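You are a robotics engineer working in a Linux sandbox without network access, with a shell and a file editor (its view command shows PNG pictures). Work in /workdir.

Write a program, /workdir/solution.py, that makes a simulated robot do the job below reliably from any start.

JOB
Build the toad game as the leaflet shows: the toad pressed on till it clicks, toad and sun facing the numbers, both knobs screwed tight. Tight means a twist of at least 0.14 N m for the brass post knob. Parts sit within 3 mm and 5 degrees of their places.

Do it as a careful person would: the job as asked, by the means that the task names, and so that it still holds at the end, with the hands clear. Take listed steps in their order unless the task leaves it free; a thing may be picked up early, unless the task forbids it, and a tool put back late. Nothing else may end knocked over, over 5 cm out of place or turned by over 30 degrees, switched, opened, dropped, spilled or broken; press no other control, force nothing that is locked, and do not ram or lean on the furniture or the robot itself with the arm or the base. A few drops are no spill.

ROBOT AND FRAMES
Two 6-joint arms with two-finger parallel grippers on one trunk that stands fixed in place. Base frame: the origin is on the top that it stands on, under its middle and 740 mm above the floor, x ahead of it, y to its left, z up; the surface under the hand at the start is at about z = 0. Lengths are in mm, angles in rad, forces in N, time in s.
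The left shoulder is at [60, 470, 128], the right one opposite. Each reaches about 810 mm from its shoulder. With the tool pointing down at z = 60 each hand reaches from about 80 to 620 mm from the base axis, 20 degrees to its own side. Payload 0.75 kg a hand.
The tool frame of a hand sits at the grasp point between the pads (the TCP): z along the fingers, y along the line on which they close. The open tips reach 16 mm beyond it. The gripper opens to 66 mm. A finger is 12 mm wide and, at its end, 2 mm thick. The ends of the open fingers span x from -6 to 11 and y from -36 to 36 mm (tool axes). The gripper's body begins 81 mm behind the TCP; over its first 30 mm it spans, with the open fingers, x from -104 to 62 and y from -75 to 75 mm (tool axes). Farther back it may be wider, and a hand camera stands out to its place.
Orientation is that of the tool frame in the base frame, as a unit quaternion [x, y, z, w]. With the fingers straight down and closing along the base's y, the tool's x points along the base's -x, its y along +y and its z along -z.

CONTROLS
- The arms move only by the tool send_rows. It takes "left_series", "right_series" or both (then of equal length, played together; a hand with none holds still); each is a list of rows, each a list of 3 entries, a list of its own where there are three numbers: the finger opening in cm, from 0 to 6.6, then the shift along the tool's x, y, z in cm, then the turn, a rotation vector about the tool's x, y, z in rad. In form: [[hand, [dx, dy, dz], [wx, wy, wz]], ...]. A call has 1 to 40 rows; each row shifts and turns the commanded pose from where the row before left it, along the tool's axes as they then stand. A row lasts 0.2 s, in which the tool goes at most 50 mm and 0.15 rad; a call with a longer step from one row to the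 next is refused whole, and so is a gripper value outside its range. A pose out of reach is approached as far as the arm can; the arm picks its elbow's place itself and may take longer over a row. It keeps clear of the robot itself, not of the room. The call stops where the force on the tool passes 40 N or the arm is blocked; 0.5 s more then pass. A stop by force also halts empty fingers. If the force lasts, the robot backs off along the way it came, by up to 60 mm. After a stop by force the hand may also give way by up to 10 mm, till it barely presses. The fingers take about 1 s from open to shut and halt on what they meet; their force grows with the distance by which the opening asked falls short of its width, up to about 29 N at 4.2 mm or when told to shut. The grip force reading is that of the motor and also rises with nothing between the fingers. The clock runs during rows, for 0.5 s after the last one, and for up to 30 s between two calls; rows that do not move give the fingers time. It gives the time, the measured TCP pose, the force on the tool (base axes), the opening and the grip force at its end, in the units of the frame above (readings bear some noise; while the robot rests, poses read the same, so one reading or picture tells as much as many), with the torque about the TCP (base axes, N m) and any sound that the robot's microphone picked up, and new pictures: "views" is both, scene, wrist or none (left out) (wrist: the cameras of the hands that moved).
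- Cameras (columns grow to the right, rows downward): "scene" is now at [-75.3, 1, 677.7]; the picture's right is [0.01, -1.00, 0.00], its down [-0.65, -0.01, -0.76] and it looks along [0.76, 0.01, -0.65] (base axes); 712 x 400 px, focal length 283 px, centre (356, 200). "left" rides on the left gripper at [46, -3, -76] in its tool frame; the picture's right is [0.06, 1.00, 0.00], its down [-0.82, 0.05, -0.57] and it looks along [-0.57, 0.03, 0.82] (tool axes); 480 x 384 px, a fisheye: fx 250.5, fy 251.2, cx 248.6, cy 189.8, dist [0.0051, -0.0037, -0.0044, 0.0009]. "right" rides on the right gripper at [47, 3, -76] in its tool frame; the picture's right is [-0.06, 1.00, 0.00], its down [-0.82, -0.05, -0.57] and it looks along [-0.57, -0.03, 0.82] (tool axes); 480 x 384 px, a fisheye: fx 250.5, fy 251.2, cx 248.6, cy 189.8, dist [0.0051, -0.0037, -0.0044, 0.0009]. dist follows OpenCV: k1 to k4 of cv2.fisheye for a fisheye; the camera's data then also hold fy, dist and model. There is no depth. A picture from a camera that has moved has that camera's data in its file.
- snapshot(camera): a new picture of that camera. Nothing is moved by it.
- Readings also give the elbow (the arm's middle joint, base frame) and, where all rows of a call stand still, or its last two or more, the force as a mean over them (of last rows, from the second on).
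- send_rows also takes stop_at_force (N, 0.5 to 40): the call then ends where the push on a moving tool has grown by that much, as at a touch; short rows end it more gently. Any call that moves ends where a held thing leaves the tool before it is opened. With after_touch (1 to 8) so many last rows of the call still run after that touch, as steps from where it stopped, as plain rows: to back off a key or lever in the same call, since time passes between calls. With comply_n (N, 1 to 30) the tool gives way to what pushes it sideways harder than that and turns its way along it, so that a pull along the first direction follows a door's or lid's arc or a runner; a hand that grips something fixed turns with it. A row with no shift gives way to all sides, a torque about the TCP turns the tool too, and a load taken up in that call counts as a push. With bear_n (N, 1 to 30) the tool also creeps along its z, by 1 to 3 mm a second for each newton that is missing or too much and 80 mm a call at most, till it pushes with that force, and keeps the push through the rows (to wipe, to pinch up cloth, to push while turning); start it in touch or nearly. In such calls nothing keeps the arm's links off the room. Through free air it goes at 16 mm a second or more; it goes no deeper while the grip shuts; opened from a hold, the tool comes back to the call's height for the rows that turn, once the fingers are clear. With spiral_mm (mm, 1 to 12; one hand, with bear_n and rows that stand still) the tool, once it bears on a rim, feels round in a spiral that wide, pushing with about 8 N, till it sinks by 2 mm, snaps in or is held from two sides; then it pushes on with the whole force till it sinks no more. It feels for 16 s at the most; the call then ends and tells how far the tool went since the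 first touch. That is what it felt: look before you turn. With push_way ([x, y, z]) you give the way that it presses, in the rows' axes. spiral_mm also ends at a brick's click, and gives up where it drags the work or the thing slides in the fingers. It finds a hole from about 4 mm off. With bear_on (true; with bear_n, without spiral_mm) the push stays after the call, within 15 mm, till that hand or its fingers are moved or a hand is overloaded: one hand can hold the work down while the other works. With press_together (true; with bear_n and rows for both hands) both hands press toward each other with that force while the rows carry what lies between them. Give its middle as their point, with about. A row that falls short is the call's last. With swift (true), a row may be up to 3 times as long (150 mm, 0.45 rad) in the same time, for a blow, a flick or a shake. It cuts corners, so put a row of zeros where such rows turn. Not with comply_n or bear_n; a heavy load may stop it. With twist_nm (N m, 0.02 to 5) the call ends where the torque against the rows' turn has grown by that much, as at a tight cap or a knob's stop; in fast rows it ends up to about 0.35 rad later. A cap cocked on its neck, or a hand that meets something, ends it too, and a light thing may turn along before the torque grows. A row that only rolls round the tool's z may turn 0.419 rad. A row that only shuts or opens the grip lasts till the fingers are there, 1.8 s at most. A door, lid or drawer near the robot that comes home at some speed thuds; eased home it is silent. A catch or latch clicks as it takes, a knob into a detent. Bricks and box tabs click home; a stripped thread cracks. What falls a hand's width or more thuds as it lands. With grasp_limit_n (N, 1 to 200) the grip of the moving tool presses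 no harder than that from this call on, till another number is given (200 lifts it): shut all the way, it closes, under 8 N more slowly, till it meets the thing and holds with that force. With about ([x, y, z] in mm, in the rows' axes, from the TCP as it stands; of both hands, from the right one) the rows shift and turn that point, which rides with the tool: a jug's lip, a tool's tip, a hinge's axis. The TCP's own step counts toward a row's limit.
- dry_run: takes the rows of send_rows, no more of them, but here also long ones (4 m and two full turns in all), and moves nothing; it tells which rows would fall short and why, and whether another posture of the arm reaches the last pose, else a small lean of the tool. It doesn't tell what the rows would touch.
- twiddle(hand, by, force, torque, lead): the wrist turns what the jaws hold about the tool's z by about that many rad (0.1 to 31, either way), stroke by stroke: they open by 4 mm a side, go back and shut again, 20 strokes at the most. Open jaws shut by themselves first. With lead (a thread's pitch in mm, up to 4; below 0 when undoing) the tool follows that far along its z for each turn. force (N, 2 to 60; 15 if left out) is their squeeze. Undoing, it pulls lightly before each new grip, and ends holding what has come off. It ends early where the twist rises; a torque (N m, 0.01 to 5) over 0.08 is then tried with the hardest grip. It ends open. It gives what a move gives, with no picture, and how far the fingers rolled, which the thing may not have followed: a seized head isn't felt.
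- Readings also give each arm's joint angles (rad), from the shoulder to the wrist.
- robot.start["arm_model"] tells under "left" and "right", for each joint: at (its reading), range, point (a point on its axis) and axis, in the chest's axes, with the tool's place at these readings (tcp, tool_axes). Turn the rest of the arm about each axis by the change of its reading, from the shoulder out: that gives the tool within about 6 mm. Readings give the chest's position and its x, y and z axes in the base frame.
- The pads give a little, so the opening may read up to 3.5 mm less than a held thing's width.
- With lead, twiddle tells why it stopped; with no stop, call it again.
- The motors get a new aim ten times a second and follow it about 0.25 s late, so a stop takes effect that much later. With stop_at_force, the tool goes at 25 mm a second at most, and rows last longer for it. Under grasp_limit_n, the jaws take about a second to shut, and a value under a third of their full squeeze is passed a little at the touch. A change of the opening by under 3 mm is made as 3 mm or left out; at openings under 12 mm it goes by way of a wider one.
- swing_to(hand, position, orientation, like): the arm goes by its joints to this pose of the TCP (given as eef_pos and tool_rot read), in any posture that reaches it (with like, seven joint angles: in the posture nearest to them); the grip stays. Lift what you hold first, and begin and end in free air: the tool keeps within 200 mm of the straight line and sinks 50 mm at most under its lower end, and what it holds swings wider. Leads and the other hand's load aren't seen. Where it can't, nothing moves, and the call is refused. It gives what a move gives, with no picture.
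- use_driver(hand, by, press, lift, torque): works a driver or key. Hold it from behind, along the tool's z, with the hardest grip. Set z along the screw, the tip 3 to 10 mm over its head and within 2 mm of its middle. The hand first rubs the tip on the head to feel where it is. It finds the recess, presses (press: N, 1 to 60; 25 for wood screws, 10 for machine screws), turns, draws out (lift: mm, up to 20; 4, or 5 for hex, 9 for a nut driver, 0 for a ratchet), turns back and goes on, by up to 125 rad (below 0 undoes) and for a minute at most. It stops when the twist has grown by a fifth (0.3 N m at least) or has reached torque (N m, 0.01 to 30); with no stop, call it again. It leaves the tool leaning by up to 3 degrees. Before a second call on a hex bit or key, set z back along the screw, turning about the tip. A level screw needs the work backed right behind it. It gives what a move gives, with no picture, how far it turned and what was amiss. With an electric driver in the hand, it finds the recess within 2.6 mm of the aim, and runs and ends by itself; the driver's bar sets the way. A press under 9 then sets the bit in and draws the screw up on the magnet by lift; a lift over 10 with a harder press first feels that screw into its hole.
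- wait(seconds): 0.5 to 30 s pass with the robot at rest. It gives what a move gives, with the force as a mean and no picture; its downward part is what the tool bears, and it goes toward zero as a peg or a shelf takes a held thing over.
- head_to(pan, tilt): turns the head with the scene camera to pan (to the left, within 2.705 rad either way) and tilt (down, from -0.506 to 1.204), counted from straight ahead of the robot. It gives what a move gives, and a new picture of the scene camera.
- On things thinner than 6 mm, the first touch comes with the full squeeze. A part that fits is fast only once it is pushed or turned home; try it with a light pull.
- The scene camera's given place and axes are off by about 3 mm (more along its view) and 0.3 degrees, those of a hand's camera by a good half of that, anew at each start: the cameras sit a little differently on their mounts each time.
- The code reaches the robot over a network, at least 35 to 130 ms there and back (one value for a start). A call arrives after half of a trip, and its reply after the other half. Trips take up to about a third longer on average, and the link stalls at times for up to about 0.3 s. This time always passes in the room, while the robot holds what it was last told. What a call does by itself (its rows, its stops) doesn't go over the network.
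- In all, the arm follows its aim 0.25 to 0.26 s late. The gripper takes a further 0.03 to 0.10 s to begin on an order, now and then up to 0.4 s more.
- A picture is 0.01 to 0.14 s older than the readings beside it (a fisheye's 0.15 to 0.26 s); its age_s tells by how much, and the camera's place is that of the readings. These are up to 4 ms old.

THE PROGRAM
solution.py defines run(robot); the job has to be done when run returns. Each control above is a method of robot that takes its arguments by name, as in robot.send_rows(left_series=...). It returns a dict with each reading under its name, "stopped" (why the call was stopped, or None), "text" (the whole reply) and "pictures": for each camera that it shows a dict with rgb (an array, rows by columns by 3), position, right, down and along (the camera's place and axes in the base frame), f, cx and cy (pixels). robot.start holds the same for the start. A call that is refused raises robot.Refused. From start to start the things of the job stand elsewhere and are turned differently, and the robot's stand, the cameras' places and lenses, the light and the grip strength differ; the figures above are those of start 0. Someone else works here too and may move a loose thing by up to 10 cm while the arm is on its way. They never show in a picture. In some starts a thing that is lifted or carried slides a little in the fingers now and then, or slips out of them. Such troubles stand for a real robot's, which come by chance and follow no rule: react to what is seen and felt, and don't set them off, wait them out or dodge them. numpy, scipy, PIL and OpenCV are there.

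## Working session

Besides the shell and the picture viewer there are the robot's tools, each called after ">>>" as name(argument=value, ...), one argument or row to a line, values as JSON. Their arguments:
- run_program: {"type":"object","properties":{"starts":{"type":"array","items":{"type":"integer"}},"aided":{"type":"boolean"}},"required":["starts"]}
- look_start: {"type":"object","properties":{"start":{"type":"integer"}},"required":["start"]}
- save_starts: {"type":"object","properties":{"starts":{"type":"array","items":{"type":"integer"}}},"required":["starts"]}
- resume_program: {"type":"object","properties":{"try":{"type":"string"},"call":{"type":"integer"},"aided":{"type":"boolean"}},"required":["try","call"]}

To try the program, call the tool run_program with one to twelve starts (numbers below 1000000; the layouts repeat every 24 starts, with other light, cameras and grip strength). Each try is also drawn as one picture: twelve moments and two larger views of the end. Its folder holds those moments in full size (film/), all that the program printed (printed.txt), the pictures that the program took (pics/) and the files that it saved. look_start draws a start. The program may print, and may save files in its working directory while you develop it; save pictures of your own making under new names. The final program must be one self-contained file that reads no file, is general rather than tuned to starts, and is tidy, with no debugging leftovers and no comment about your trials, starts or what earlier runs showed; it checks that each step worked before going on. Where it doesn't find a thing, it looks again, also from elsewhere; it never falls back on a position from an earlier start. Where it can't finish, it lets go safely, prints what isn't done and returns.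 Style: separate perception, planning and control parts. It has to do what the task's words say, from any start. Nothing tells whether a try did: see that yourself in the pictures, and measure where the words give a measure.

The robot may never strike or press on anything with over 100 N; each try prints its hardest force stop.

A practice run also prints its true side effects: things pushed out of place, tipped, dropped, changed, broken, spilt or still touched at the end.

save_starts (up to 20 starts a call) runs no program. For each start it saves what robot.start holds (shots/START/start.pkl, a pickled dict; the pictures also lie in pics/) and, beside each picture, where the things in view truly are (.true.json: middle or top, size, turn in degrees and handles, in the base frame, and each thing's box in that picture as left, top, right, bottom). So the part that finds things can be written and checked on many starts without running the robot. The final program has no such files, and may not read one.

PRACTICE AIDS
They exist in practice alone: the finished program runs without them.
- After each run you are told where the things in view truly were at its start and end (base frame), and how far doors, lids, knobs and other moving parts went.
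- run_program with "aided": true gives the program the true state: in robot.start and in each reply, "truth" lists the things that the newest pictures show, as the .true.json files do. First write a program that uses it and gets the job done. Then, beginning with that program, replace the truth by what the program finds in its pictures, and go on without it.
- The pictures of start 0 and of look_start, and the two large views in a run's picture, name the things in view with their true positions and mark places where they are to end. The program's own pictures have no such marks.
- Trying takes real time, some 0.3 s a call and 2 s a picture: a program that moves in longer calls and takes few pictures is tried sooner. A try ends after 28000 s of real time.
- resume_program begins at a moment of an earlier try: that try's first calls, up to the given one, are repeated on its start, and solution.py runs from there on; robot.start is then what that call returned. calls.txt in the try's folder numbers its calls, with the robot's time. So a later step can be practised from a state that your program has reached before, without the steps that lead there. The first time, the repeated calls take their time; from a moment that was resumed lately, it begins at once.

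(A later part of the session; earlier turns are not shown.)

```bash
cd /workdir; cat src/c_vision.py; sed -n 1,150p src/e_kinematics.py | sed -n 52,150p
```

```text
# =============================================================================
# PERCEPTION: pictures, and models fitted to their edges and colours
# =============================================================================
# Ranges of log(red / green), log(blue / green) and log(green), each taken relative to the table top.
COLOURS = {
    "wood": ((0.11, 0.62), (-0.6, 0.15), (-4.0, -0.25)), "pale": ((0.06, 0.5), (-0.6, -0.04), (-2.0, 0.4)),
    "red": ((0.5, 2.5), (-0.6, 0.35), (-4.0, 0.0)), "green": ((-1.2, -0.25), (-0.5, 0.15), (-3.0, 0.3)),
    "brass": ((-0.1, 0.45), (-3.0, -0.33), (-2.5, 0.5)), "yellow": ((-0.1, 0.3), (-3.0, -0.38), (-1.6, 0.5)),
    "cream": ((-0.06, 0.12), (-0.25, 0.06), (-1.1, 0.5)), "grey": ((-0.2, 0.0), (0.07, 0.32), (-1.2, 0.2)),
    "chrome": ((-0.25, 0.13), (-0.17, 0.4), (-2.2, 1.5)),
}


class Picture:
    """One picture with its lens; points are given in the camera's frame (right, down, along)."""

    def __init__(self, data):
        self.rgb = np.asarray(data["rgb"])
        self.height, self.width = self.rgb.shape[:2]
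        self.focal = np.array([data["f"], data.get("fy", data["f"])], float)
        self.middle = np.array([data["cx"], data["cy"]], float) - 0.5
        self.lens = np.asarray(data["dist"], float) if data.get("model") == "fisheye" else None
        axes = Rotation.from_matrix(np.c_[data["right"], data["down"], data["along"]]).as_matrix()
        self.reported = pose(axes, data["position"])
        tone = np.sqrt(self.rgb.astype(np.float32) / 255 + 0.02)
        self.tone = cv2.GaussianBlur(tone, (0, 0), 0.6)
        self.white = np.array([190.0, 172.0, 140.0])
        self._maps = {}

    def colour_map(self, colour):
        """How well each pixel fits a colour, from 0 to 1."""
        if colour not in self._maps:
            red, green, blue = np.log((cv2.GaussianBlur(self.rgb.astype(np.float32), (0, 0), 0.7) + 2) / self.white).T
            fits = [np.clip(0.5 + np.minimum(value - low, high - value) / fade, 0, 1)
                    for value, (low, high), fade in zip((red - green, blue - green, green), COLOURS[colour], (0.08, 0.1, 0.3))]
            fits += [self.standing_out().T] if colour == "chrome" else []
            self._maps[colour] = np.ascontiguousarray(np.prod(fits, axis=0).T, np.float32)
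        return self._maps[colour]

    def standing_out(self):
        """How far each pixel differs from the ground round it, from 0 to 1."""
        tone = np.minimum(250 * self.tone, 255).astype(np.uint8)
        differences = [250 * self.tone - 0.5 - cv2.medianBlur(tone, size) for size in (31, 71)]
        contrast = np.max([np.abs(d).mean(2) + 2 * np.abs(d[..., 0] - d[..., 2]) for d in differences], axis=0)
        return cv2.GaussianBlur(np.clip((contrast - 8) / 14, 0, 1), (0, 0), 0.8)

    def edge_maps(self, blur):
        """For eight directions, by how much each pixel is more of an edge than its surroundings."""
        if blur not in self._maps:
            smooth = cv2.GaussianBlur(self.tone, (0, 0), 0.6)
            gx, gy = (cv2.Sobel(smooth, cv2.CV_32F, dx, 1 - dx, scale=1 / 8) for dx in (1, 0))
            xx, xy, yy = (gx * gx).mean(2), (gx * gy).mean(2), (gy * gy).mean(2)
            angle, strength = 0.5 * np.arctan2(2 * xy, xx - yy), (xx + yy) / (xx + yy + 0.015 ** 2)
            layers = [(strength * np.cos(angle - k * math.pi / 8) ** 8).astype(np.float32) for k in range(8)]
            self._maps[blur] = np.array([cv2.GaussianBlur(a, (0, 0), blur) - cv2.GaussianBlur(a, (0, 0), 3 * blur + 2) for a in layers]) * blur
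        return self._maps[blur]

    def _bend(self, angle):
        k, square = self.lens, angle * angle
        return angle * (1 + square * (k[0] + square * (k[1] + square * (k[2] + square * k[3]))))

    def project(self, points):
        if self.lens is None:
            return points[..., :2] / np.maximum(points[..., 2:], 1.0) * self.focal + self.middle
        side = np.maximum(np.hypot(points[..., 0], points[..., 1]), 1e-9)
        bent = self._bend(np.minimum(np.arctan2(side, points[..., 2]), 1.7))
        return points[..., :2] * (bent / side)[..., None] * self.focal + self.middle

    def rays(self, pixels):
        plane = (np.asarray(pixels, float) - self.middle) / self.focal
        if self.lens is None:
            return unit(np.concatenate([plane, np.ones_like(plane[..., :1])], axis=-1))
        bent = np.maximum(np.linalg.norm(plane, axis=-1, keepdims=True), 1e-9)
        angle = bent.copy()
        for _ in range(4):
            angle += bent - self._bend(angle)
        return np.concatenate([plane / bent * np.sin(angle), np.cos(angle)], axis=-1)

    def slopes(self, points):
        """How the pixels change with the points: n x 2 x 3."""
        here = self.project(points)
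        return np.stack([(self.project(points + 0.01 * axis) - here) / 0.01 for axis in np.eye(3)], axis=-1)

    def grid(self, step):
        """Every so many pixels, as rows by columns by 2."""
        return np.stack(np.meshgrid(np.arange(0, self.width, step), np.arange(0, self.height, step)), axis=-1) + (step - 1) / 2

    def contains(self, pixels, margin=3):
        inside = np.all((pixels >= margin) & (pixels <= np.array([self.width, self.height]) - 1 - margin), axis=-1)
        if self.lens is None:
            return inside
        return inside & (np.linalg.norm(pixels - self.middle, axis=-1) < 262 - margin)


def lookup(image, pixels):
    """The image at the pixels (... x 2), interpolated."""
    grid = pixels.reshape(-1, 2).astype(np.float32)
    count = len(grid)
    grid = np.resize(grid, (count // 512 + 1, 512, 2)) if count else np.zeros((1, 512, 2), np.float32)
    values = cv2.remap(image, grid, None, cv2.INTER_LINEAR, borderMode=cv2.BORDER_REPLICATE)
    return values.reshape(-1, *image.shape[2:])[:count].reshape(pixels.shape[:-1] + image.shape[2:])


class Link:
    """A pose that a fit may change; it is drawn back to its home."""
    pinned = False

    def __init__(self, T):
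        self.set(T)
        self.covariance = np.zeros((6, 6))

    def set(self, T):
        self.T, self.home, self.pinned = T.copy(), T.copy(), False

    def accept(self, looseness):
        """Moves the home, unless it is pinned, to where a fit has put the link, along the axes on which it is loose."""
        loose = np.r_[np.broadcast_to(looseness[0], 3) > 0.4, np.broadcast_to(looseness[1], 3) > 0.4]
        self.home = self.home @ step_pose(step_between(self.home, self.T) * loose * (not self.pinned))


def chain_pose(chain):
    return functools.reduce(np.matmul, [link.T for link in chain], np.eye(4))


class Item:
    """A shape at the end of a chain of links."""

    def __init__(self, shape, chain):
        self.shape, self.chain = shape, list(chain)

    @property
    def T(self):
        return chain_pose(self.chain)


class View:
    """A picture, the links to its camera, the items that may show in it, where it is blind, and its loose links."""

    def __init__(self, picture, chain, items=(), blind=None, free=()):
        self.picture, self.chain, self.items, self.free = picture, list(chain), list(items), dict(free)
        self.blind = np.zeros((picture.height, picture.width), np.uint8) if blind is None else blind

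    @property
    def T(self):
        return chain_pose(self.chain)

    def pixels(self, points):
        return self.picture.project(apply(inv(self.T), points))

    def first_hits(self, rays, items):
        """For rays from the camera (base axes), how many of their lengths away the nearest of some items lies."""
        eye, nearest = self.T[:3, 3], np.full(len(rays), np.inf)
        for item in items:
            back = inv(item.T)
            nearest = np.minimum(nearest, item.shape.hit(apply(back, eye), rays @ back[:3, :3].T))
        return nearest

    def in_sight(self, points):
        """Which points of the base frame the picture shows."""
        local = apply(inv(self.T), points)
        pixels = self.picture.project(local)
        shown = self.picture.contains(pixels) & (local[:, 2] > 5) & (lookup(self.blind, pixels) == 0)
        rays = points[shown] - self.T[:3, 3]
        shown[shown] = self.first_hits(rays, self.items) > 1 - 0.6 / np.linalg.norm(rays, axis=1)
        return shown

    def shows_well(self, points):
        """Which points of the ground a small thing would be seen on, whole and from near enough."""
        near = np.linalg.norm(points - self.T[:3, 3], axis=1) < 1.5 * self.picture.focal[0]
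        return near & self.in_sight(points + 4 * EZ) & self.in_sight(points + 30 * EZ)

    def depth_map(self, items, step=3):
        """How far each pixel sees among some items; 0 where the picture is blind."""
        grid = self.picture.grid(step)
        depth = self.first_hits(self.picture.rays(grid.reshape(-1, 2)) @ self.T[:3, :3].T, items).reshape(grid.shape[:2])
        depth = np.where(self.picture.contains(grid), depth, 0).repeat(step, 0).repeat(step, 1)
        return np.where(self.blind, 0, depth[:self.picture.height, :self.picture.width])

    def others(self, item):
        return [other for other in self.items if other.chain[-1] is not item.chain[-1]]

    def room_for(self, item):
        """How far each pixel sees without an item; 0 where it shows another thing of the same shape."""
        others = self.others(item)
        twins = self.depth_map([other for other in others if other.shape is item.shape])
        return np.where(ndimage.minimum_filter(np.where(twins > 0, twins, np.inf), 5) < np.inf, 0, self.depth_map(others))

    def unexplained(self, item):
        """1 for each pixel, but 0 near the edges of things other than an item."""
        mask = np.ones(self.blind.shape, np.uint8)
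        for other in self.others(item):
            index, shape = self.edges(other)[0], other.shape
            points = shape.point[index] + np.linspace(-0.4, 0.4, 5)[:, None, None] * shape.direction[index] * shape.length[index, None]
            pixels = self.pixels(apply(other.T, points.reshape(-1, 3)))
            column, row = np.round(pixels[self.picture.contains(pixels)]).astype(int).T
            mask[row, column] = 0
        return cv2.erode(mask, np.ones((3, 3), np.uint8))

    def edges(self, item):
        """The item's visible edge points: their index and the number of pixels that each stands for."""
        shape = item.shape
        to_camera = inv(self.T) @ item.T
        sight = unit(inv(to_camera)[:3, 3] - shape.point)
        a, b = np.sum(sight * shape.normal_a, axis=1), np.sum(sight * shape.normal_b, axis=1)
        index = np.flatnonzero(np.where(shape.soft, a * b < 0, (a > 0) | (b > 0)))
        index = index[self.in_sight(apply(item.T, shape.point[index] + 0.1 * (shape.normal_a[index] + shape.normal_b[index])))]
        ends = [self.picture.project(apply(to_camera, shape.point[index] + k * shape.direction[index])) for k in (0, 1)]
        return index, np.linalg.norm(ends[1] - ends[0], axis=1) * shape.length[index]

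    def colour_share(self, item):
        """How well the item's visible skin has its colours, and how many pixels it covers."""
        shape, T = item.shape, item.T
        stride = len(shape.skin) // 600 + 1
        skin, normal, colours = shape.skin[::stride], shape.skin_normal[::stride], shape.skin_colour[::stride]
        sight = apply(inv(T), self.T[:3, 3]) - skin
        facing = np.sum(unit(sight) * normal, axis=1)
        shown = (facing > 0.15) & np.isin(colours, list(COLOURS))
        shown[shown] = self.in_sight(apply(T, skin[shown] + 0.3 * normal[shown]))
        area = stride * facing * (2 * shape.spacing * self.picture.focal[0]) ** 2 / np.sum(sight ** 2, axis=1)
        pixels = self.pixels(apply(T, skin))
        good = sum(area[mine] @ lookup(self.picture.colour_map(colour), pixels[mine])
                   for colour in set(colours[shown]) for mine in [shown & (colours == colour)])
        return good / max(area[shown].sum(), 1e-9), area[shown].sum()


class EdgeMatch:
    """The edges of a picture that lie near the edge points of one item."""
    CANDIDATES = 4

    def __init__(self, view, item):
        self.view, self.item = view, item
        self.index, self.extent = view.edges(item)
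        self.points = item.shape.point[self.index]

    def seek(self, reach):
        view = self.view
        to_camera = inv(view.T) @ self.item.T
        self.origin = view.picture.project(apply(to_camera, self.points))
        tangent = unit(view.picture.project(apply(to_camera, self.points + self.item.shape.direction[self.index])) - self.origin)
        self.normal = np.c_[-tangent[:, 1], tangent[:, 0]]
        offsets = np.arange(-reach - 1.5, reach + 1.6, 0.5)
        line = self.origin[:, None] + offsets[:, None] * self.normal[:, None]
        profile = sum(lookup(view.picture.tone, line + k * tangent[:, None]) for k in (-1.5, 0, 1.5)) / 3
        slope = np.sqrt(np.mean((profile[:, 2:] - profile[:, :-2]) ** 2, axis=2))
        before, here, after = slope[:, :-2], slope[:, 1:-1], slope[:, 2:]
        strength = np.where((here > before) & (here >= after), here, 0)
        place = offsets[2:-2] + 0.25 * (before - after) / np.minimum(before - 2 * here + after, -1e-9)
        best = np.argsort(-strength, axis=1)[:, :self.CANDIDATES]
        strength = np.take_along_axis(strength, best, 1)
        self.offset = np.where(strength > 0, np.take_along_axis(place, best, 1), 0)
        self.trust = strength ** 2 / (strength ** 2 + 0.012 ** 2) * np.sqrt(np.minimum(strength / 0.05, 1))

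    def residuals(self, spread):
        """For each point: the way to the edge in pixels, how much it counts, and the point in the camera's frame."""
        local = apply(inv(self.view.T) @ self.item.T, self.points)
        misses = self.offset - np.sum((self.view.picture.project(local) - self.origin) * self.normal, axis=1)[:, None]
        shares = self.trust * np.exp(-0.5 * (misses / spread) ** 2)
        total = shares.sum(1)
        return (shares * misses).sum(1) / (total + 1e-9), total / (total + 0.15), local

    def borne_out(self):
        """The length in pixels of the item's edges that the picture bears out."""
        return float(self.residuals(0.7)[1] @ self.extent) / 0.87


def link_slopes(chain, sign, world, pull, columns, jacobian):
    """Adds how the residuals change with each free link of a chain."""
    T = np.eye(4)
    for link in chain:
        T = T @ link.T
        if link in columns:
            rows = np.c_[pull @ T[:3, :3], np.cross(world - T[:3, 3], pull) @ T[:3, :3]]
            jacobian[:, columns[link]:columns[link] + 6] += sign * rows


COARSE_FIT, FINE_FIT = (4.0, 2.8, 1.8, 1.1, 0.7), (2.0, 1.1, 0.7)


def fit(sightings, free, spreads=FINE_FIT):
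    """Moves the free links so that the items' edges meet those in the pictures.

    Sightings pair a view with an item; `free` tells for each link how far it may stray from its home,
    in mm and in degrees about its own axes. The spreads are the pixel tolerances of the rounds.
    """
    columns = {link: 6 * k for k, link in enumerate(free)}
    stiffness = np.concatenate([np.r_[np.broadcast_to(mm, 3), np.broadcast_to(deg, 3) * DEG] for mm, deg in free.values()]) ** -2.0
    for k, spread in enumerate(spreads):
        if k == 0 or spread == 1.1:
            matches = [EdgeMatch(view, item) for view, item in sightings]
        for match in matches:
            match.seek(math.ceil(2.5 * spread))
        for _ in range(3):
            hessian = np.diag(stiffness)
            push = stiffness * np.concatenate([step_between(link.T, link.home) for link in free])
            for match in matches:
                if not len(match.points):
                    continue
                miss, share, local = match.residuals(spread)
                camera = match.view.T
                pull = np.einsum("ni,nij->nj", match.normal, match.view.picture.slopes(local)) @ camera[:3, :3].T
                jacobian = np.zeros((len(miss), len(push)))
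                link_slopes(match.item.chain, 1, apply(camera, local), pull, columns, jacobian)
                link_slopes(match.view.chain, -1, apply(camera, local), pull, columns, jacobian)
                weighted = jacobian.T * (share * match.extent / (10 * spread ** 2))
                hessian += weighted @ jacobian
                push += weighted @ miss
            covariance = np.linalg.inv(hessian)
            step = covariance @ push
            for link, column in columns.items():
                link.T = link.T @ step_pose(step[column:column + 6])
                link.covariance = covariance[column:column + 6, column:column + 6]
    return matches


def support(matches):
    """The share of the visible edges that the pictures bear out; little that is visible counts for little."""
    return sum(match.borne_out() for match in matches) / (sum(match.extent.sum() for match in matches) + 12)


def pose_scores(picture, depth, fresh, shape, poses, count, blur):
    """For poses of a shape in the camera's frame: the sums of its edge and colour fits, and of their weights."""
    def seen(points):
        local = apply(poses, points).astype(np.float32)
        pixels = picture.project(local)
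        column = np.clip(pixels[..., 0] + 0.5, 0, picture.width - 1).astype(int)
        row = np.clip(pixels[..., 1] + 0.5, 0, picture.height - 1).astype(int)
        return local, pixels, row, column, (local[..., 2] > 5) & (np.linalg.norm(local, axis=-1) < depth[row, column] + 5)

    def facing(points, normals):
        return eyes @ normals.T - np.sum(points * normals, axis=1)

    eyes, random, sums = inv(poses)[:, :3, 3], np.random.default_rng(0), np.zeros((4, len(poses)))
    odds = shape.length * np.where(shape.soft, 0.5, 1)
    k = random.choice(len(odds), count * (4 if shape.soft.mean() > 0.5 else 1), p=odds / odds.sum())
    local, pixels, row, column, shown = seen(shape.point[k])
    a, b = facing(shape.point[k], shape.normal_a[k]), facing(shape.point[k], shape.normal_b[k])
    weight = shown * np.where(shape.soft[k], 2.0 * (a * b < 0), (a > 0) | (b > 0))
    along = picture.project(local + shape.direction[k] @ np.swapaxes(poses[:, :3, :3], 1, 2)) - pixels
    layer = np.round(np.arctan2(along[..., 1], along[..., 0]) * 8 / math.pi + 4).astype(int) % 8
    sums[0], sums[1] = np.sum(weight * fresh[row, column] * picture.edge_maps(blur)[layer, row, column], axis=1), weight.sum(1)
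    for colour in set(shape.skin_colour) & set(COLOURS):
        mine = np.flatnonzero(shape.skin_colour == colour)
        k = random.choice(mine, math.ceil(count * len(mine) / len(shape.skin)))
        _, _, row, column, shown = seen(shape.skin[k])
        weight = shown * np.maximum(facing(shape.skin[k], shape.skin_normal[k]), 0) / np.linalg.norm(eyes, axis=1)[:, None]
        sums[2] += np.sum(weight * picture.colour_map(colour)[row, column], axis=1)
        sums[3] += weight.sum(1)
    return sums


def best_poses(views, item, poses, keep, blur=1.6):
    """Those of many poses of an item that suit the views best, no two of them alike."""
    shape = item.shape
    masks = [(view.room_for(item), view.unexplained(item) if shape.radius < 50 else view.blind == 0) for view in views]
    for count, survivors in ((24, len(poses) // 12 + 300), (90, 300), (400, 300)):
        sums = np.hstack([sum(pose_scores(view.picture, *mask, shape, inv(view.T) @ poses[k:k + 1500], count, blur)
                              for view, mask in zip(views, masks)) for k in range(0, len(poses), 1500)])
        scores = sums[0] / (sums[1] + 0.15 * count) + 0.8 * sums[2] / (sums[3] + 0.04 * count)
        poses = poses[np.argsort(-scores)[:survivors]]
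    chosen, corners = [], np.array(list(itertools.product(*zip(shape.low, shape.high))))
    while len(poses) and len(chosen) < keep:
        chosen.append(poses[0])
        apart = np.min([np.linalg.norm(apply(poses, corners) - apply(poses[0] @ S, corners), axis=-1).max(1) for S in shape.symmetries], axis=0)
        poses = poses[apart > 5 + 0.08 * shape.radius]
    return chosen
    """The table, shapes at poses as their boxes, and balls."""
    FAR = 40.0

    def __init__(self, placed, balls=None):
        self.groups = [(inv(T), shape, inv(shape.box_poses)) for shape, T in placed]
        self.balls = balls

    def gaps(self, centres, radii, table=0.0):
        """The free space round each ball, told up to FAR; the table is taken to be at a height."""
        points, radii = centres.reshape(-1, 3), np.broadcast_to(radii, centres.shape[:-1]).ravel()
        gaps = np.minimum(points[:, 2] - table - radii, self.FAR)
        for back, shape, box_backs in self.groups:
            local = apply(back, points)
            outside = np.maximum(np.maximum(shape.low - local, local - shape.high), 0)
            near = np.flatnonzero(np.linalg.norm(outside, axis=1) - radii < gaps)
            if len(near):
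                beyond = np.abs(apply(box_backs, local[near])) - shape.box_halves[:, None]
                distance = np.linalg.norm(np.maximum(beyond, 0), axis=2) + np.minimum(beyond.max(2), 0)
                gaps[near] = np.minimum(gaps[near], distance.min(0) - radii[near])
        if self.balls is not None:
            gaps = np.minimum(gaps, (cdist(points, self.balls[:, :3]) - self.balls[:, 3]).min(1) - radii)
        return gaps.reshape(centres.shape[:-1])

    def floor(self, points):
        """The height of the highest surface over or under each point."""
        heights = np.zeros(len(points))
        for back, shape, _ in self.groups:
            tops, down = apply(back, np.c_[points[:, :2], np.full(len(points), 400.0)]), -back[None, :3, 2]
            for solid in shape.solids:
                near = np.flatnonzero(np.linalg.norm(np.cross(tops - solid.centre, down), axis=1) < solid.radius)
                enter, leave = solid.crossing(tops[near], down)
                local, met = tops[near] + enter[:, None] * down, enter < leave
                for x, y, radius, _, _ in shape.holes:
                    met &= np.hypot(local[:, 0] - x, local[:, 1] - y) > radius
                heights[near[met]] = np.maximum(heights[near[met]], 400 - enter[met])
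        return heights

    def clearance(self, figure, qs):
        """The least free space round the figure in each posture; -inf for one that is nan or has the wrist over the shoulder."""
        qs = np.atleast_2d(qs)
        least = np.full(len(qs), -np.inf)
        valid = np.flatnonzero(np.isfinite(qs).all(1) & (Linkage.outreach(qs) > 70))
        for k in range(0, len(valid), 64):
            batch = valid[k:k + 64]
            least[batch] = self.gaps(figure.centres(qs[batch]), figure.radii).min(1)
        return least


def joint_distance(a, b):
    """About how far the arm's farthest point travels between two postures."""
    return np.linalg.norm((a - b) * JOINT_WEIGHT, axis=-1)


def joint_line(a, b, spacing=10.0):
    return np.linspace(a, b, math.ceil(joint_distance(a, b) / spacing) + 2)


def plan_path(figure, obstacles, start, goal, margin=16.0, rounds=400):
    """Postures from start to goal between which straight joint moves are free; None if none are found.

    The margin fades in from what the two ends have themselves.
    """
    at_start, at_goal = np.minimum(obstacles.clearance(figure, np.array([start, goal])) - 1.0, margin)

    def free(a, b):
        line = joint_line(a, b)
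        needed = np.minimum(margin, np.minimum(at_start + 0.12 * joint_distance(line, start), at_goal + 0.12 * joint_distance(line, goal)))
        return all(np.all(obstacles.clearance(figure, line[k::step]) >= needed[k::step]) for k, step in ((2, 4), (0, 4), (1, 2)))

    def raised(q):
        postures = figure.linkage.joints(np.array([moved(figure.linkage.tool(q), h * EZ) for h in (40, 80, 130)]))
        return [p for p in (*postures, q - (0, 0.12, 0, 0, 0, 0), q - (0, 0.3, 0, 0, 0, 0)) if np.isfinite(p).all()]

    if free(start, goal):
        return [start, goal]
    random = np.random.default_rng(0)
    trees = [[[start]], [[goal]]]
    seeds = [q for pair in itertools.zip_longest(raised(start), raised(goal)) for q in pair if q is not None]
    for k in range(rounds):
        spread = np.array([0.3, 0.25, 0.3, 0.4, 0.3, 0.5]) * (1 + k / 100)
        sample = start + random.random() * (goal - start) + spread * random.normal(size=6) - (0, 0.25, 0, 0, 0, 0)
        sample = seeds[k] if k < len(seeds) else np.clip(sample, JOINT_LOW, JOINT_HIGH)
        if obstacles.clearance(figure, sample)[0] < min(margin, max(at_start, at_goal)):
            continue
        branches = []
        for tree in trees:
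            nearest = sorted(tree, key=lambda branch: joint_distance(branch[-1], sample))[:2]
            branches.append(next((branch + [sample] for branch in nearest if free(branch[-1], sample)), None))
            tree += [branches[-1]] if branches[-1] else []
        if all(branches):
            path, k = branches[0] + branches[1][-2::-1], 0
            while k < len(path) - 2:
                if free(path[k], path[k + 2]):
                    del path[k + 1]
                else:
                    k += 1
            return path
    return None
```

>>> run_program(
  starts=[106,100],
  aided=true,
)

```text
start 106: the program ran to its end; ended at 1026 s after 691 calls; force stops 2, the hardest at 42 N; side effects: none; picture: runs/039_start106/film.png
truly, at the start (base frame, mm): toad game cabinet middle [471.0, 37.0, 59.0], turned 177.0 degrees; cream sun board middle [413.0, 345.0, 58.0], turned 84.0 degrees; red side board middle [458.0, 340.0, 32.0], turned 84.0 degrees; red side board middle [504.0, 335.0, 32.0], turned 84.0 degrees; pale divider middle [550.0, 330.0, 28.0], turned 84.0 degrees; pale divider middle [595.0, 325.0, 28.0], turned 84.0 degrees; green deck middle [446.0, -231.0, 40.0], turned 88.0 degrees; yellow paddle wheel middle [594.0, -278.0, 16.0], turned -179.0 degrees; chrome bridge middle [641.0, 259.0, 23.0], turned 84.0 degrees; chrome bridge middle [678.0, 342.0, 22.0], turned -24.0 degrees; brass toad middle [598.0, -154.0, 34.0], turned 88.0 degrees; brass post knob middle [613.0, -404.0, 9.0], turned 81.0 degrees; brass post knob middle [560.0, -404.0, 9.0], turned 16.0 degrees; toad game leaflet middle [200.0, 82.0, 133.0], turned 94.0 degrees; grey parts tray middle [496.0, -233.0, 12.0], turned 88.0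 degrees
truly, at the end (base frame, mm): toad game cabinet middle [421.0, 56.0, 59.0], turned 92.0 degrees; cream sun board middle [419.0, 357.0, 58.0], turned 83.0 degrees; red side board middle [465.0, 352.0, 32.0], turned 83.0 degrees; red side board middle [510.0, 346.0, 32.0], turned 83.0 degrees; pale divider middle [422.0, 20.0, 33.0], turned -178.0 degrees; green deck middle [422.0, 55.0, 75.0], turned 92.0 degrees; yellow paddle wheel middle [467.0, 57.0, 84.0], turned -88.0 degrees; chrome bridge middle [465.0, 126.0, 84.0], turned 92.0 degrees; chrome bridge middle [410.0, 142.0, 73.0], turned 7.0 degrees; brass toad middle [396.0, 54.0, 95.0], turned 91.0 degrees; brass post knob middle [545.0, 545.0, 9.0], turned 41.0 degrees; brass post knob middle [560.0, -406.0, 9.0], turned 16.0 degrees; grey parts tray middle [542.0, 350.0, 10.0], turned 83.0 degrees; grey parts tray middle [488.0, -263.0, 12.0], turned 90.0 degrees; toad game leaflet middle [200.0, 82.0, 133.0], turned 94.0 degrees
[83] Trouble: a hand met the cabinet.
[564] Trouble: the bridge is not where it was.
[630] Trouble: the left hand met something.
[671] Trouble: the bridge is not where it was.
[689] Trouble: there is no way to bring the bridge to its place.
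[689] Stopped there were too many troubles with one step
[691] open {'bridge': 1, 'sun board': 1, 'side board': 2, 'knob': 2} calls 691 t 1026 real 1525

start 100: the program ran to its end; ended at 1565 s after 1211 calls; force stops 0; side effects: none; picture: runs/039_start100/film.png
truly, at the start (base frame, mm): toad game cabinet middle [577.0, 58.0, 59.0], turned -85.0 degrees; cream sun board middle [398.0, 355.0, 58.0], turned 90.0 degrees; red side board middle [444.0, 355.0, 32.0], turned 90.0 degrees; red side board middle [490.0, 355.0, 32.0], turned 90.0 degrees; pale divider middle [536.0, 355.0, 28.0], turned 90.0 degrees; pale divider middle [582.0, 355.0, 28.0], turned 90.0 degrees; green deck middle [470.0, -245.0, 40.0], turned 90.0 degrees; yellow paddle wheel middle [616.0, -283.0, 16.0], turned -71.0 degrees; chrome bridge middle [635.0, 295.0, 23.0], turned 90.0 degrees; chrome bridge middle [716.0, 344.0, 7.0], turned 75.0 degrees; brass toad middle [619.0, -163.0, 34.0], turned 90.0 degrees; brass post knob middle [590.0, -345.0, 14.0], turned 90.0 degrees; brass post knob middle [539.0, -396.0, 9.0], turned -7.0 degrees; toad game leaflet middle [195.0, 38.0, 133.0], turned 79.0 degrees; grey parts tray middle [520.0, -245.0, 12.0], turned 90.0 degrees; grey parts tray middle [520.0, 355.0, 10.0], turned 90.0 degrees
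truly, at the end (base frame, mm): toad game cabinet middle [441.0, 55.0, 59.0], turned 89.0 degrees; cream sun board middle [342.0, 56.0, 119.0], turned 89.0 degrees; red side board middle [574.0, 546.0, 27.0], turned 179.0 degrees; red side board middle [493.0, 356.0, 32.0], turned 90.0 degrees; pale divider middle [442.0, 19.0, 33.0], turned 179.0 degrees; green deck middle [442.0, 55.0, 75.0], turned 89.0 degrees; yellow paddle wheel middle [487.0, 53.0, 84.0], turned -91.0 degrees; chrome bridge middle [489.0, 125.0, 84.0], turned 89.0 degrees; chrome bridge middle [486.0, -15.0, 84.0], turned 89.0 degrees; brass toad middle [416.0, 56.0, 95.0], turned 88.0 degrees; brass post knob middle [300.0, 350.0, 9.0], turned 171.0 degrees; brass post knob middle [540.0, -401.0, 9.0], turned -16.0 degrees; grey parts tray middle [523.0, 357.0, 10.0], turned 90.0 degrees; grey parts tray middle [527.0, -258.0, 12.0], turned 92.0 degrees
[777] Trouble: the side board does not go in.
[922] Trouble: the side board does not go in.
[1054] Trouble: the side board does not go in.
[1199] Trouble: the side board does not go in.
[1199] Stopped there were too many troubles with one step
[1211] open {'side board': 2, 'knob': 2} calls 1211 t 1565 real 2626
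```

```bash
cd /workdir; ls runs | tail -4; awk -F'[][ ]' '$2>=60 && $2<=135' runs/039_start106/log.txt | cut -c1-230 | head -40; echo ......; awk -F'[][ ]' '$2>=480' runs/039_start106/log.txt | cut -c1-230
```

```text
037_start97
038_start97
039_start100
039_start106
[61 175 221] find_near cabinet True (500.9 56.2 0.0 | 0.0 0.0 136.7) [0.9  0.67]
[61 175 222] pull 19 (430.0 54.4 0.0 | 0.0 0.0 90.0) goal (430.0 54.4 0.0 | 0.0 0.0 90.0) crowd 6 ['(122.0 101.0 94.0 | -180.0 0.0 -90.0)', '(-122.0 97.9 94.5 | 180.0 20.0 90.0)']
[71 195 240] fingers 0 [5.2, 23.8]
[75 200 246] find_near cabinet True (502.5 53.6 -0.0 | -0.0 0.0 137.2) [0.88 0.77]
[75 200 247] pull 20 (430.0 54.4 0.0 | 0.0 0.0 90.0) goal (430.0 54.4 0.0 | 0.0 0.0 90.0) crowd 2 ['(122.0 101.0 94.0 | -180.0 0.0 -90.0)', '(-122.0 97.9 94.5 | 180.0 20.0 90.0)']
[83 209 256] REPLY send_rows stopped in row 7 (left hand): the force on the tool passed its limit at 41 N (the readings are from after the stop); the commanded pose is now the measured one | ["left joints allow a turn about the to
[83 209 256] PRINT Trouble: a hand met the cabinet.
[91 217 263] table [('cabinet', 0.88), ('deck tray', 0.94), ('leaflet', 0.83), ('board tray', 0.94)]
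[91 217 263] pull 20 (430.0 54.4 0.0 | 0.0 0.0 90.0) goal (430.0 54.4 0.0 | 0.0 0.0 90.0) crowd 2 ['(122.0 101.0 94.0 | -180.0 0.0 -90.0)', '(-122.0 97.9 94.5 | 180.0 20.0 90.0)']
[100 226 273] fingers 0 [23.8, 23.8]
[105 235 289] find_near cabinet True (425.0 59.9 0.0 | 0.0 0.0 92.0) [0.93 0.68]
[105 235 289] ===== build_in divider
[105 235 289] CHECKPOINT
[106 235 291] table [('cabinet', 0.92), ('deck tray', 0.95), ('leaflet', 0.86), ('board tray', 0.93)]
[106 235 291] ROUTE divider left fit 1.0 pad[ 0  0 34] lean0 w6 (423.6 94.8 10.0 | -0.0 0.0 -178.0) None
[106 235 291] ROUTE divider left fit 2.0 pad[ 0  0 34] lean15 w6 (426.0 24.8 10.0 | -0.0 0.0 -178.0) None
[106 235 291] ROUTE divider left fit 2.7 pad[ 0  0 34] lean15 w6 (423.6 94.8 10.0 | -0.0 0.0 -178.0) None
[106 235 291] ROUTE divider left fit 3.6 pad[ 0  0 34] lean15 w6 (426.0 24.8 10.0 | -0.0 0.0 -178.0) None
[106 235 291] ROUTE divider left fit 1.0 pad[ 0  0 34] lean0 w6 (423.6 94.8 10.0 | -0.0 0.0 -178.0) None
[111 249 304] sight divider True [0.93 0.73] (561.9 346.4 5.0 | 0.0 0.0 83.4) 
[114 252 308] sight divider True [0.94 0.76] (561.6 346.2 5.0 | 0.0 -0.0 83.4) 
[118 256 312] fingers 0 [4.9]
[121 259 318] sight divider True [0.89 0.72] (561.4 346.3 36.2 | 0.1 0.7 83.6) 
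[121 259 318] ROUTE divider left fit 0.6 pad[ 0  0 32] lean1 w5 (423.6 94.8 10.0 | 0.0 0.0 2.0) None
[124 265 328] sight divider True [0.87 0.96] (424.3 93.8 71.8 | 0.1 -0.2 1.9) 
[131 273 343] sight divider True [0.82 0.97] (423.1 94.9 73.3 | 0.9 -1.1 1.9) 
[131 273 343] observed 3 x -1.8..-1.7 y -0.2..0.4 z 61.8..64.8 (1.31 -0.09 -1.06 | -1.29 0.02 -0.34) [0.91 0.8 ]
......
[483 723 1049] watch x -0.3..-0.3 y 1.7..1.7 z 21.9..22.0 | x -0.4..-0.4 y 1.3..1.4 z 21.2..21.5 [0.74 0.82]
[490 729 1060] watch x 0.5..0.5 y 0.6..0.8 z 22.7..22.7 | x 0.5..0.5 y 0.4..0.4 z 24.0..24.2 [0.73 0.83]
[491 733 1065] lowered (-1.24 0.28 0.42 | -0.19 -0.10 -0.20) [0.1 0.4 1.6]
[495 735 1070] watch x -1.0..-1.0 y -0.3..-0.2 z 11.1..11.2 | x -0.8..-0.8 y 0.2..0.2 z 10.7..11.6 [0.82 0.8 ]
[496 737 1073] lowered (0.70 -0.20 -3.20 | 0.24 -0.14 -0.15) [ 8.6 -6.5  0.7]
[496 737 1073] INSERTED wheel x -0.5..-0.5 y 0.2..0.4 z 0.7..0.8
[502 742 1082] watch x -0.5..-0.5 y 0.2..0.4 z 0.7..0.8 | x -0.5..-0.5 y 1.2..1.6 z 0.6..0.8 [0.71 0.91]
[502 742 1083] sight wheel True [0.77 0.93] (471.0 61.0 73.6 | -6.1 0.8 -87.7) x -0.5..-0.5 y 0.8..1.1 z 0.2..0.8
[502 742 1083]   true cabinet [421.0, 56.0, 59.0] 92.0 0 [0.0, 117.0] believed (425.3 59.7 0.0 | -0.0 0.0 92.0) [425.  60.  58.]
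[502 742 1083]   true wheel [467.0, 57.0, 84.0] -88.0 11 [71.0, 97.0] believed (471.0 61.0 73.6 | -6.1 0.8 -87.7) [472.  61.  84.]
[502 742 1083] ===== build_in bridge
[502 742 1083] CHECKPOINT
[503 742 1086] table [('cabinet', 0.94), ('deck tray', 0.94), ('leaflet', 0.86), ('board tray', 0.94)]
[503 742 1086] ROUTE bridge left fit 3.6 pad[ 0  0 33] lean30 w12 (467.8 130.6 66.0 | 0.0 -0.0 92.1) None
[503 742 1086] ROUTE bridge left fit 4.7 pad[ 0  0 33] lean40 w12 (473.0 -9.3 66.0 | 0.0 -0.0 92.1) None
[503 742 1086] ROUTE bridge left fit 3.5 pad[ 0  0 33] lean21 w12 (467.8 130.6 66.0 | 0.0 -0.0 92.1) None
[503 742 1086] ROUTE bridge left fit 5.5 pad[ 0  0 33] lean33 w12 (473.0 -9.3 66.0 | 0.0 -0.0 92.1) None
[503 742 1086] ROUTE bridge left fit 3.5 pad[ 0  0 33] lean21 w12 (467.8 130.6 66.0 | 0.0 -0.0 92.1) None
[507 751 1092] sight bridge True [0.66 0.97] (649.8 275.2 5.0 | -0.0 0.0 -97.3) 
[510 753 1095] sight bridge True [0.66 0.95] (649.2 274.8 5.0 | 0.0 0.0 -97.3) 
[514 758 1099] fingers 0 [10.8]
[517 760 1105] in hand (-0.26 -0.13 2.40 | 1.43 1.01 0.85)
[517 760 1105] sight bridge True [0.81 0.86] (650.1 274.3 34.7 | 4.5 -0.5 -95.1) 
[517 760 1105] ROUTE bridge left fit 0.9 pad[ 1  1 31] lean19 w11 (467.9 130.2 66.0 | 0.0 0.0 -88.2) None
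[520 765 1112] sight bridge True [0.83 0.68] (468.0 129.0 90.7 | -0.1 -0.3 -88.4) 
[526 775 1133] sight bridge True [0.76 0.46] (467.5 128.7 88.0 | -1.5 -0.0 -88.0) 
[526 775 1133] observed 3 x 1.2..1.2 y -1.5..-1.5 z 21.5..21.9 (-0.70 0.05 -1.88 | 2.25 0.63 -1.46) [0.88 0.95]
[533 782 1145] watch x 1.9..2.0 y 0.7..0.8 z 13.9..14.5 | x 2.1..2.2 y 1.6..2.0 z 16.4..16.8 [0.79 0.6 ]
[540 788 1156] watch x 1.3..1.3 y 1.0..1.1 z 12.7..13.0 | x 1.4..1.4 y 1.2..1.2 z 13.1..13.7 [0.84 0.59]
[547 794 1167] watch x -1.1..-1.1 y -0.3..-0.3 z 11.7..12.1 | x -1.0..-1.0 y -0.1..0.1 z 11.5..12.1 [0.82 0.6 ]
[548 798 1172] lowered (-0.11 -0.54 -1.52 | 0.19 -0.21 0.07) [ 1.1 -0.2  2.6]
[552 800 1179] watch x -0.6..-0.6 y 0.4..0.4 z 3.4..3.6 | x -0.1..-0.1 y -0.0..0.3 z 2.0..2.7 [0.76 0.6 ]
[553 802 1183] lowered (2.25 -1.22 -3.37 | 0.48 0.16 0.14) [ 1.  -0.7 10.3]
[553 802 1183] INSERTED bridge x 1.4..1.4 y 0.7..0.7 z 1.4..1.7
[559 806 1190] watch x 1.4..1.4 y 0.7..0.7 z 1.4..1.7 | x 0.6..0.6 y 0.2..0.2 z 0.6..1.2 [0.84 0.82]
[559 806 1192] sight bridge True [0.84 0.81] (469.0 129.3 66.9 | 0.6 1.0 -87.7) x 0.5..0.5 y 0.2..0.3 z 0.1..1.4
[559 806 1192]   true cabinet [421.0, 56.0, 59.0] 92.0 0 [0.0, 117.0] believed (425.5 58.7 0.0 | -0.0 -0.0 92.2) [425.  59.  58.]
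[559 806 1192]   true bridge [681.0, 349.0, 22.0] -37.0 6 [0.0, 43.0] believed (685.1 362.1 0.8 | 0.8 4.7 -34.6) [686. 361.  19.]
[559 806 1192]   true bridge [465.0, 126.0, 84.0] 92.0 0 [66.0, 103.0] believed (468.7 129.7 66.1 | -0.1 0.0 -87.8) [469. 130.  84.]
[559 806 1192] ===== build_in bridge
[559 806 1192] CHECKPOINT
[560 806 1194] table [('cabinet', 0.95), ('deck tray', 0.95), ('leaflet', 0.87), ('board tray', 0.94)]
[560 806 1194] ROUTE bridge left fit 4.5 pad[ 0  0 33] lean40 w12 (472.9 -9.4 66.0 | -0.0 -0.0 92.1) None
[564 814 1200] sight bridge False [0.29 0.37] (687.5 364.2 0.4 | -0.3 4.8 -33.4) 
[564 814 1200]   true bridge [681.0, 349.0, 22.0] -37.0 6 [0.0, 43.0] believed (687.5 364.2 0.4 | -0.3 4.8 -33.4) [689. 363.  19.]
[564 814 1200]   true bridge [465.0, 126.0, 84.0] 92.0 0 [66.0, 103.0] believed (467.4 130.8 66.0 | 0.0 0.0 -87.9) [467. 131.  84.]
[564 814 1200] PRINT Trouble: the bridge is not where it was.
[565 814 1201] table [('cabinet', 0.95), ('deck tray', 0.94), ('leaflet', 0.86), ('board tray', 0.95)]
[569 819 1209] search bridge True (688.8 355.3 -1.2 | 4.2 -13.3 -40.7) [0.8  0.92]
[569 819 1209] ROUTE bridge left fit 4.4 pad[ 0  0 33] lean30 w12 (471.8 -11.5 66.0 | -0.0 0.0 92.1) None
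[573 826 1215] sight bridge True [0.78 0.96] (689.8 352.8 0.8 | 3.3 -12.4 -38.4) 
[576 829 1218] sight bridge True [0.78 0.94] (686.8 354.9 3.2 | 4.1 -14.2 -38.2) 
[580 833 1223] fingers 0 [9.4]
[583 836 1227] sight bridge True [0.76 0.87] (685.7 355.6 26.6 | 4.5 -13.6 -38.4) 
[583 836 1227] ROUTE bridge left fit 3.4 pad[ 0  0 31] lean31 w9 (471.8 -11.5 66.0 | 0.0 0.0 -87.9) None
[587 845 1240] in hand (-0.76 0.03 3.98 | -0.54 12.89 -0.06)
[587 845 1241] sight bridge True [0.81 0.73] (468.6 -11.2 93.3 | -1.0 14.2 -87.5) 
[593 854 1258] in hand (0.42 0.16 -0.46 | -0.33 -0.32 -0.49)
[593 854 1259] sight bridge True [0.79 0.75] (468.7 -10.0 94.0 | -1.2 17.3 -87.4) 
[593 854 1259] observed 3 x -2.1..1.1 y -5.6..-5.5 z 17.7..38.0 (1.04 -0.02 -0.59 | 0.51 -5.23 -0.32) [0.86 0.95]
[600 864 1278] watch x 0.7..0.7 y 1.1..1.4 z 17.5..17.7 | x 1.2..1.3 y 1.0..1.3 z 17.1..17.5 [0.7  0.67]
[607 870 1293] watch x 1.5..1.5 y 0.1..0.2 z 19.4..20.6 | x 1.4..1.5 y -0.3..0.1 z 19.4..20.7 [0.73 0.67]
[614 877 1310] watch x 1.0..1.0 y 1.2..1.4 z 18.3..18.9 | x 1.0..1.0 y 0.8..0.9 z 18.5..19.0 [0.75 0.66]
[615 881 1318] lowered (14.05 -4.50 -12.16 | 1.46 1.19 -0.21) [-2.4  0.7 34.7]
[619 883 1326] watch x 0.8..1.1 y 4.2..5.6 z 20.2..21.8 | x 0.5..0.9 y 4.1..5.5 z 20.4..21.7 [0.76 0.68]
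[627 890 1344] watch x 0.9..0.9 y 2.0..2.3 z 20.0..21.0 | x 0.9..1.0 y 2.1..2.5 z 19.6..21.0 [0.73 0.69]
[630 894 1353] REPLY send_rows stopped in row 2 (left hand): the force on the tool passed its limit at 42 N (the readings are from after the stop); the commanded pose is now the measured one | ["left joints allow a turn about the 
[630 894 1353] PRINT Trouble: the left hand met something.
[634 898 1360] table [('cabinet', 0.94), ('deck tray', 0.93), ('leaflet', 0.86), ('board tray', 0.94)]
[634 898 1364] ROUTE bridge left rest 12.2 pad[-7  0 25] lean49 w9 (310.0 297.5 0.0 | 0.0 0.0 -90.0) None
[637 908 1379] in hand (-0.18 -0.16 -0.91 | -0.25 0.67 0.12)
[637 908 1379] sight bridge True [0.73 0.87] (293.9 300.2 10.9 | -4.4 -1.6 -90.9) 
[640 912 1388] lowered (-0.86 3.77 3.46 | -1.26 0.97 -0.46) [-8.7  5.  21.7]
[643 916 1392] ROUTE bridge left fit 3.9 pad[ 0  0 33] lean30 w12 (475.3 -6.6 66.0 | 0.0 0.0 93.5) None
[647 920 1396] sight bridge True [0.76 0.97] (306.1 295.4 0.0 | -0.0 -0.0 -90.7) 
[650 923 1400] sight bridge True [0.8  0.93] (306.5 295.7 0.0 | 0.0 -0.0 -91.1) 
[654 927 1404] fingers 0 [8.8]
[657 930 1410] in hand (1.18 0.98 4.38 | 0.98 -18.98 0.59)
[657 930 1410] sight bridge True [0.73 0.79] (306.6 294.6 31.1 | 2.6 -20.1 -91.0) 
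[657 930 1411] ROUTE bridge left rest 10.9 pad[ 5 -1 21] lean11 w9 (405.0 152.5 66.0 | 0.0 0.0 0.0) None
[661 943 1432] in hand (-12.18 -0.67 -27.56 | 2.11 14.66 -0.28)
[661 943 1432] sight bridge True [0.54 0.62] (388.7 152.9 51.1 | 4.7 16.1 2.3) 
[664 950 1440] lowered (-4.41 0.07 6.96 | 0.81 -0.61 -0.12) [-0.6 -0.1  1.8]
[667 953 1443] ROUTE bridge left fit 3.8 pad[ 0  0 33] lean30 w12 (475.2 -9.3 66.1 | -0.1 -0.1 92.6) None
[671 957 1446] sight bridge False [0.35 0.3 ] (408.9 153.3 66.1 | -0.1 0.1 -0.4) 
[671 957 1446]   true bridge [465.0, 126.0, 84.0] 92.0 0 [66.0, 103.0] believed (468.8 129.6 66.2 | 0.0 -0.1 -87.7) [469. 130.  84.]
[671 957 1446]   true bridge [410.0, 142.0, 73.0] 7.0 94 [65.0, 82.0] believed (408.9 153.3 66.1 | -0.1 0.1 -0.4) [409. 153.  84.]
[671 957 1446] PRINT Trouble: the bridge is not where it was.
[672 957 1447] table [('cabinet', 0.94), ('deck tray', 0.93), ('leaflet', 0.85), ('board tray', 0.94)]
[676 962 1454] search bridge False (408.9 153.3 66.1 | -0.1 0.1 -0.4) [0.3 0.4]
[680 979 1471] search bridge False (408.9 153.3 66.1 | -0.1 0.1 -0.4) [0.42 0.36]
[683 989 1486] search bridge False (408.9 153.3 66.1 | -0.1 0.1 -0.4) [0.41 0.41]
[686 1002 1506] search bridge False (408.9 153.3 66.1 | -0.1 0.1 -0.4) [0.41 0.46]
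[689 1016 1518] search bridge True (297.0 26.0 0.0 | 0.0 0.0 87.6) [0.67 0.99]
[689 1016 1518] PRINT Trouble: there is no way to bring the bridge to its place.
[689 1016 1518] PRINT Stopped there were too many troubles with one step
[689 1016 1518] ===== clear_hands ()
[689 1016 1518] CHECKPOINT
[691 1026 1525] PRINT open {'bridge': 1, 'sun board': 1, 'side board': 2, 'knob': 2} calls 691 t 1026 real 1525
```

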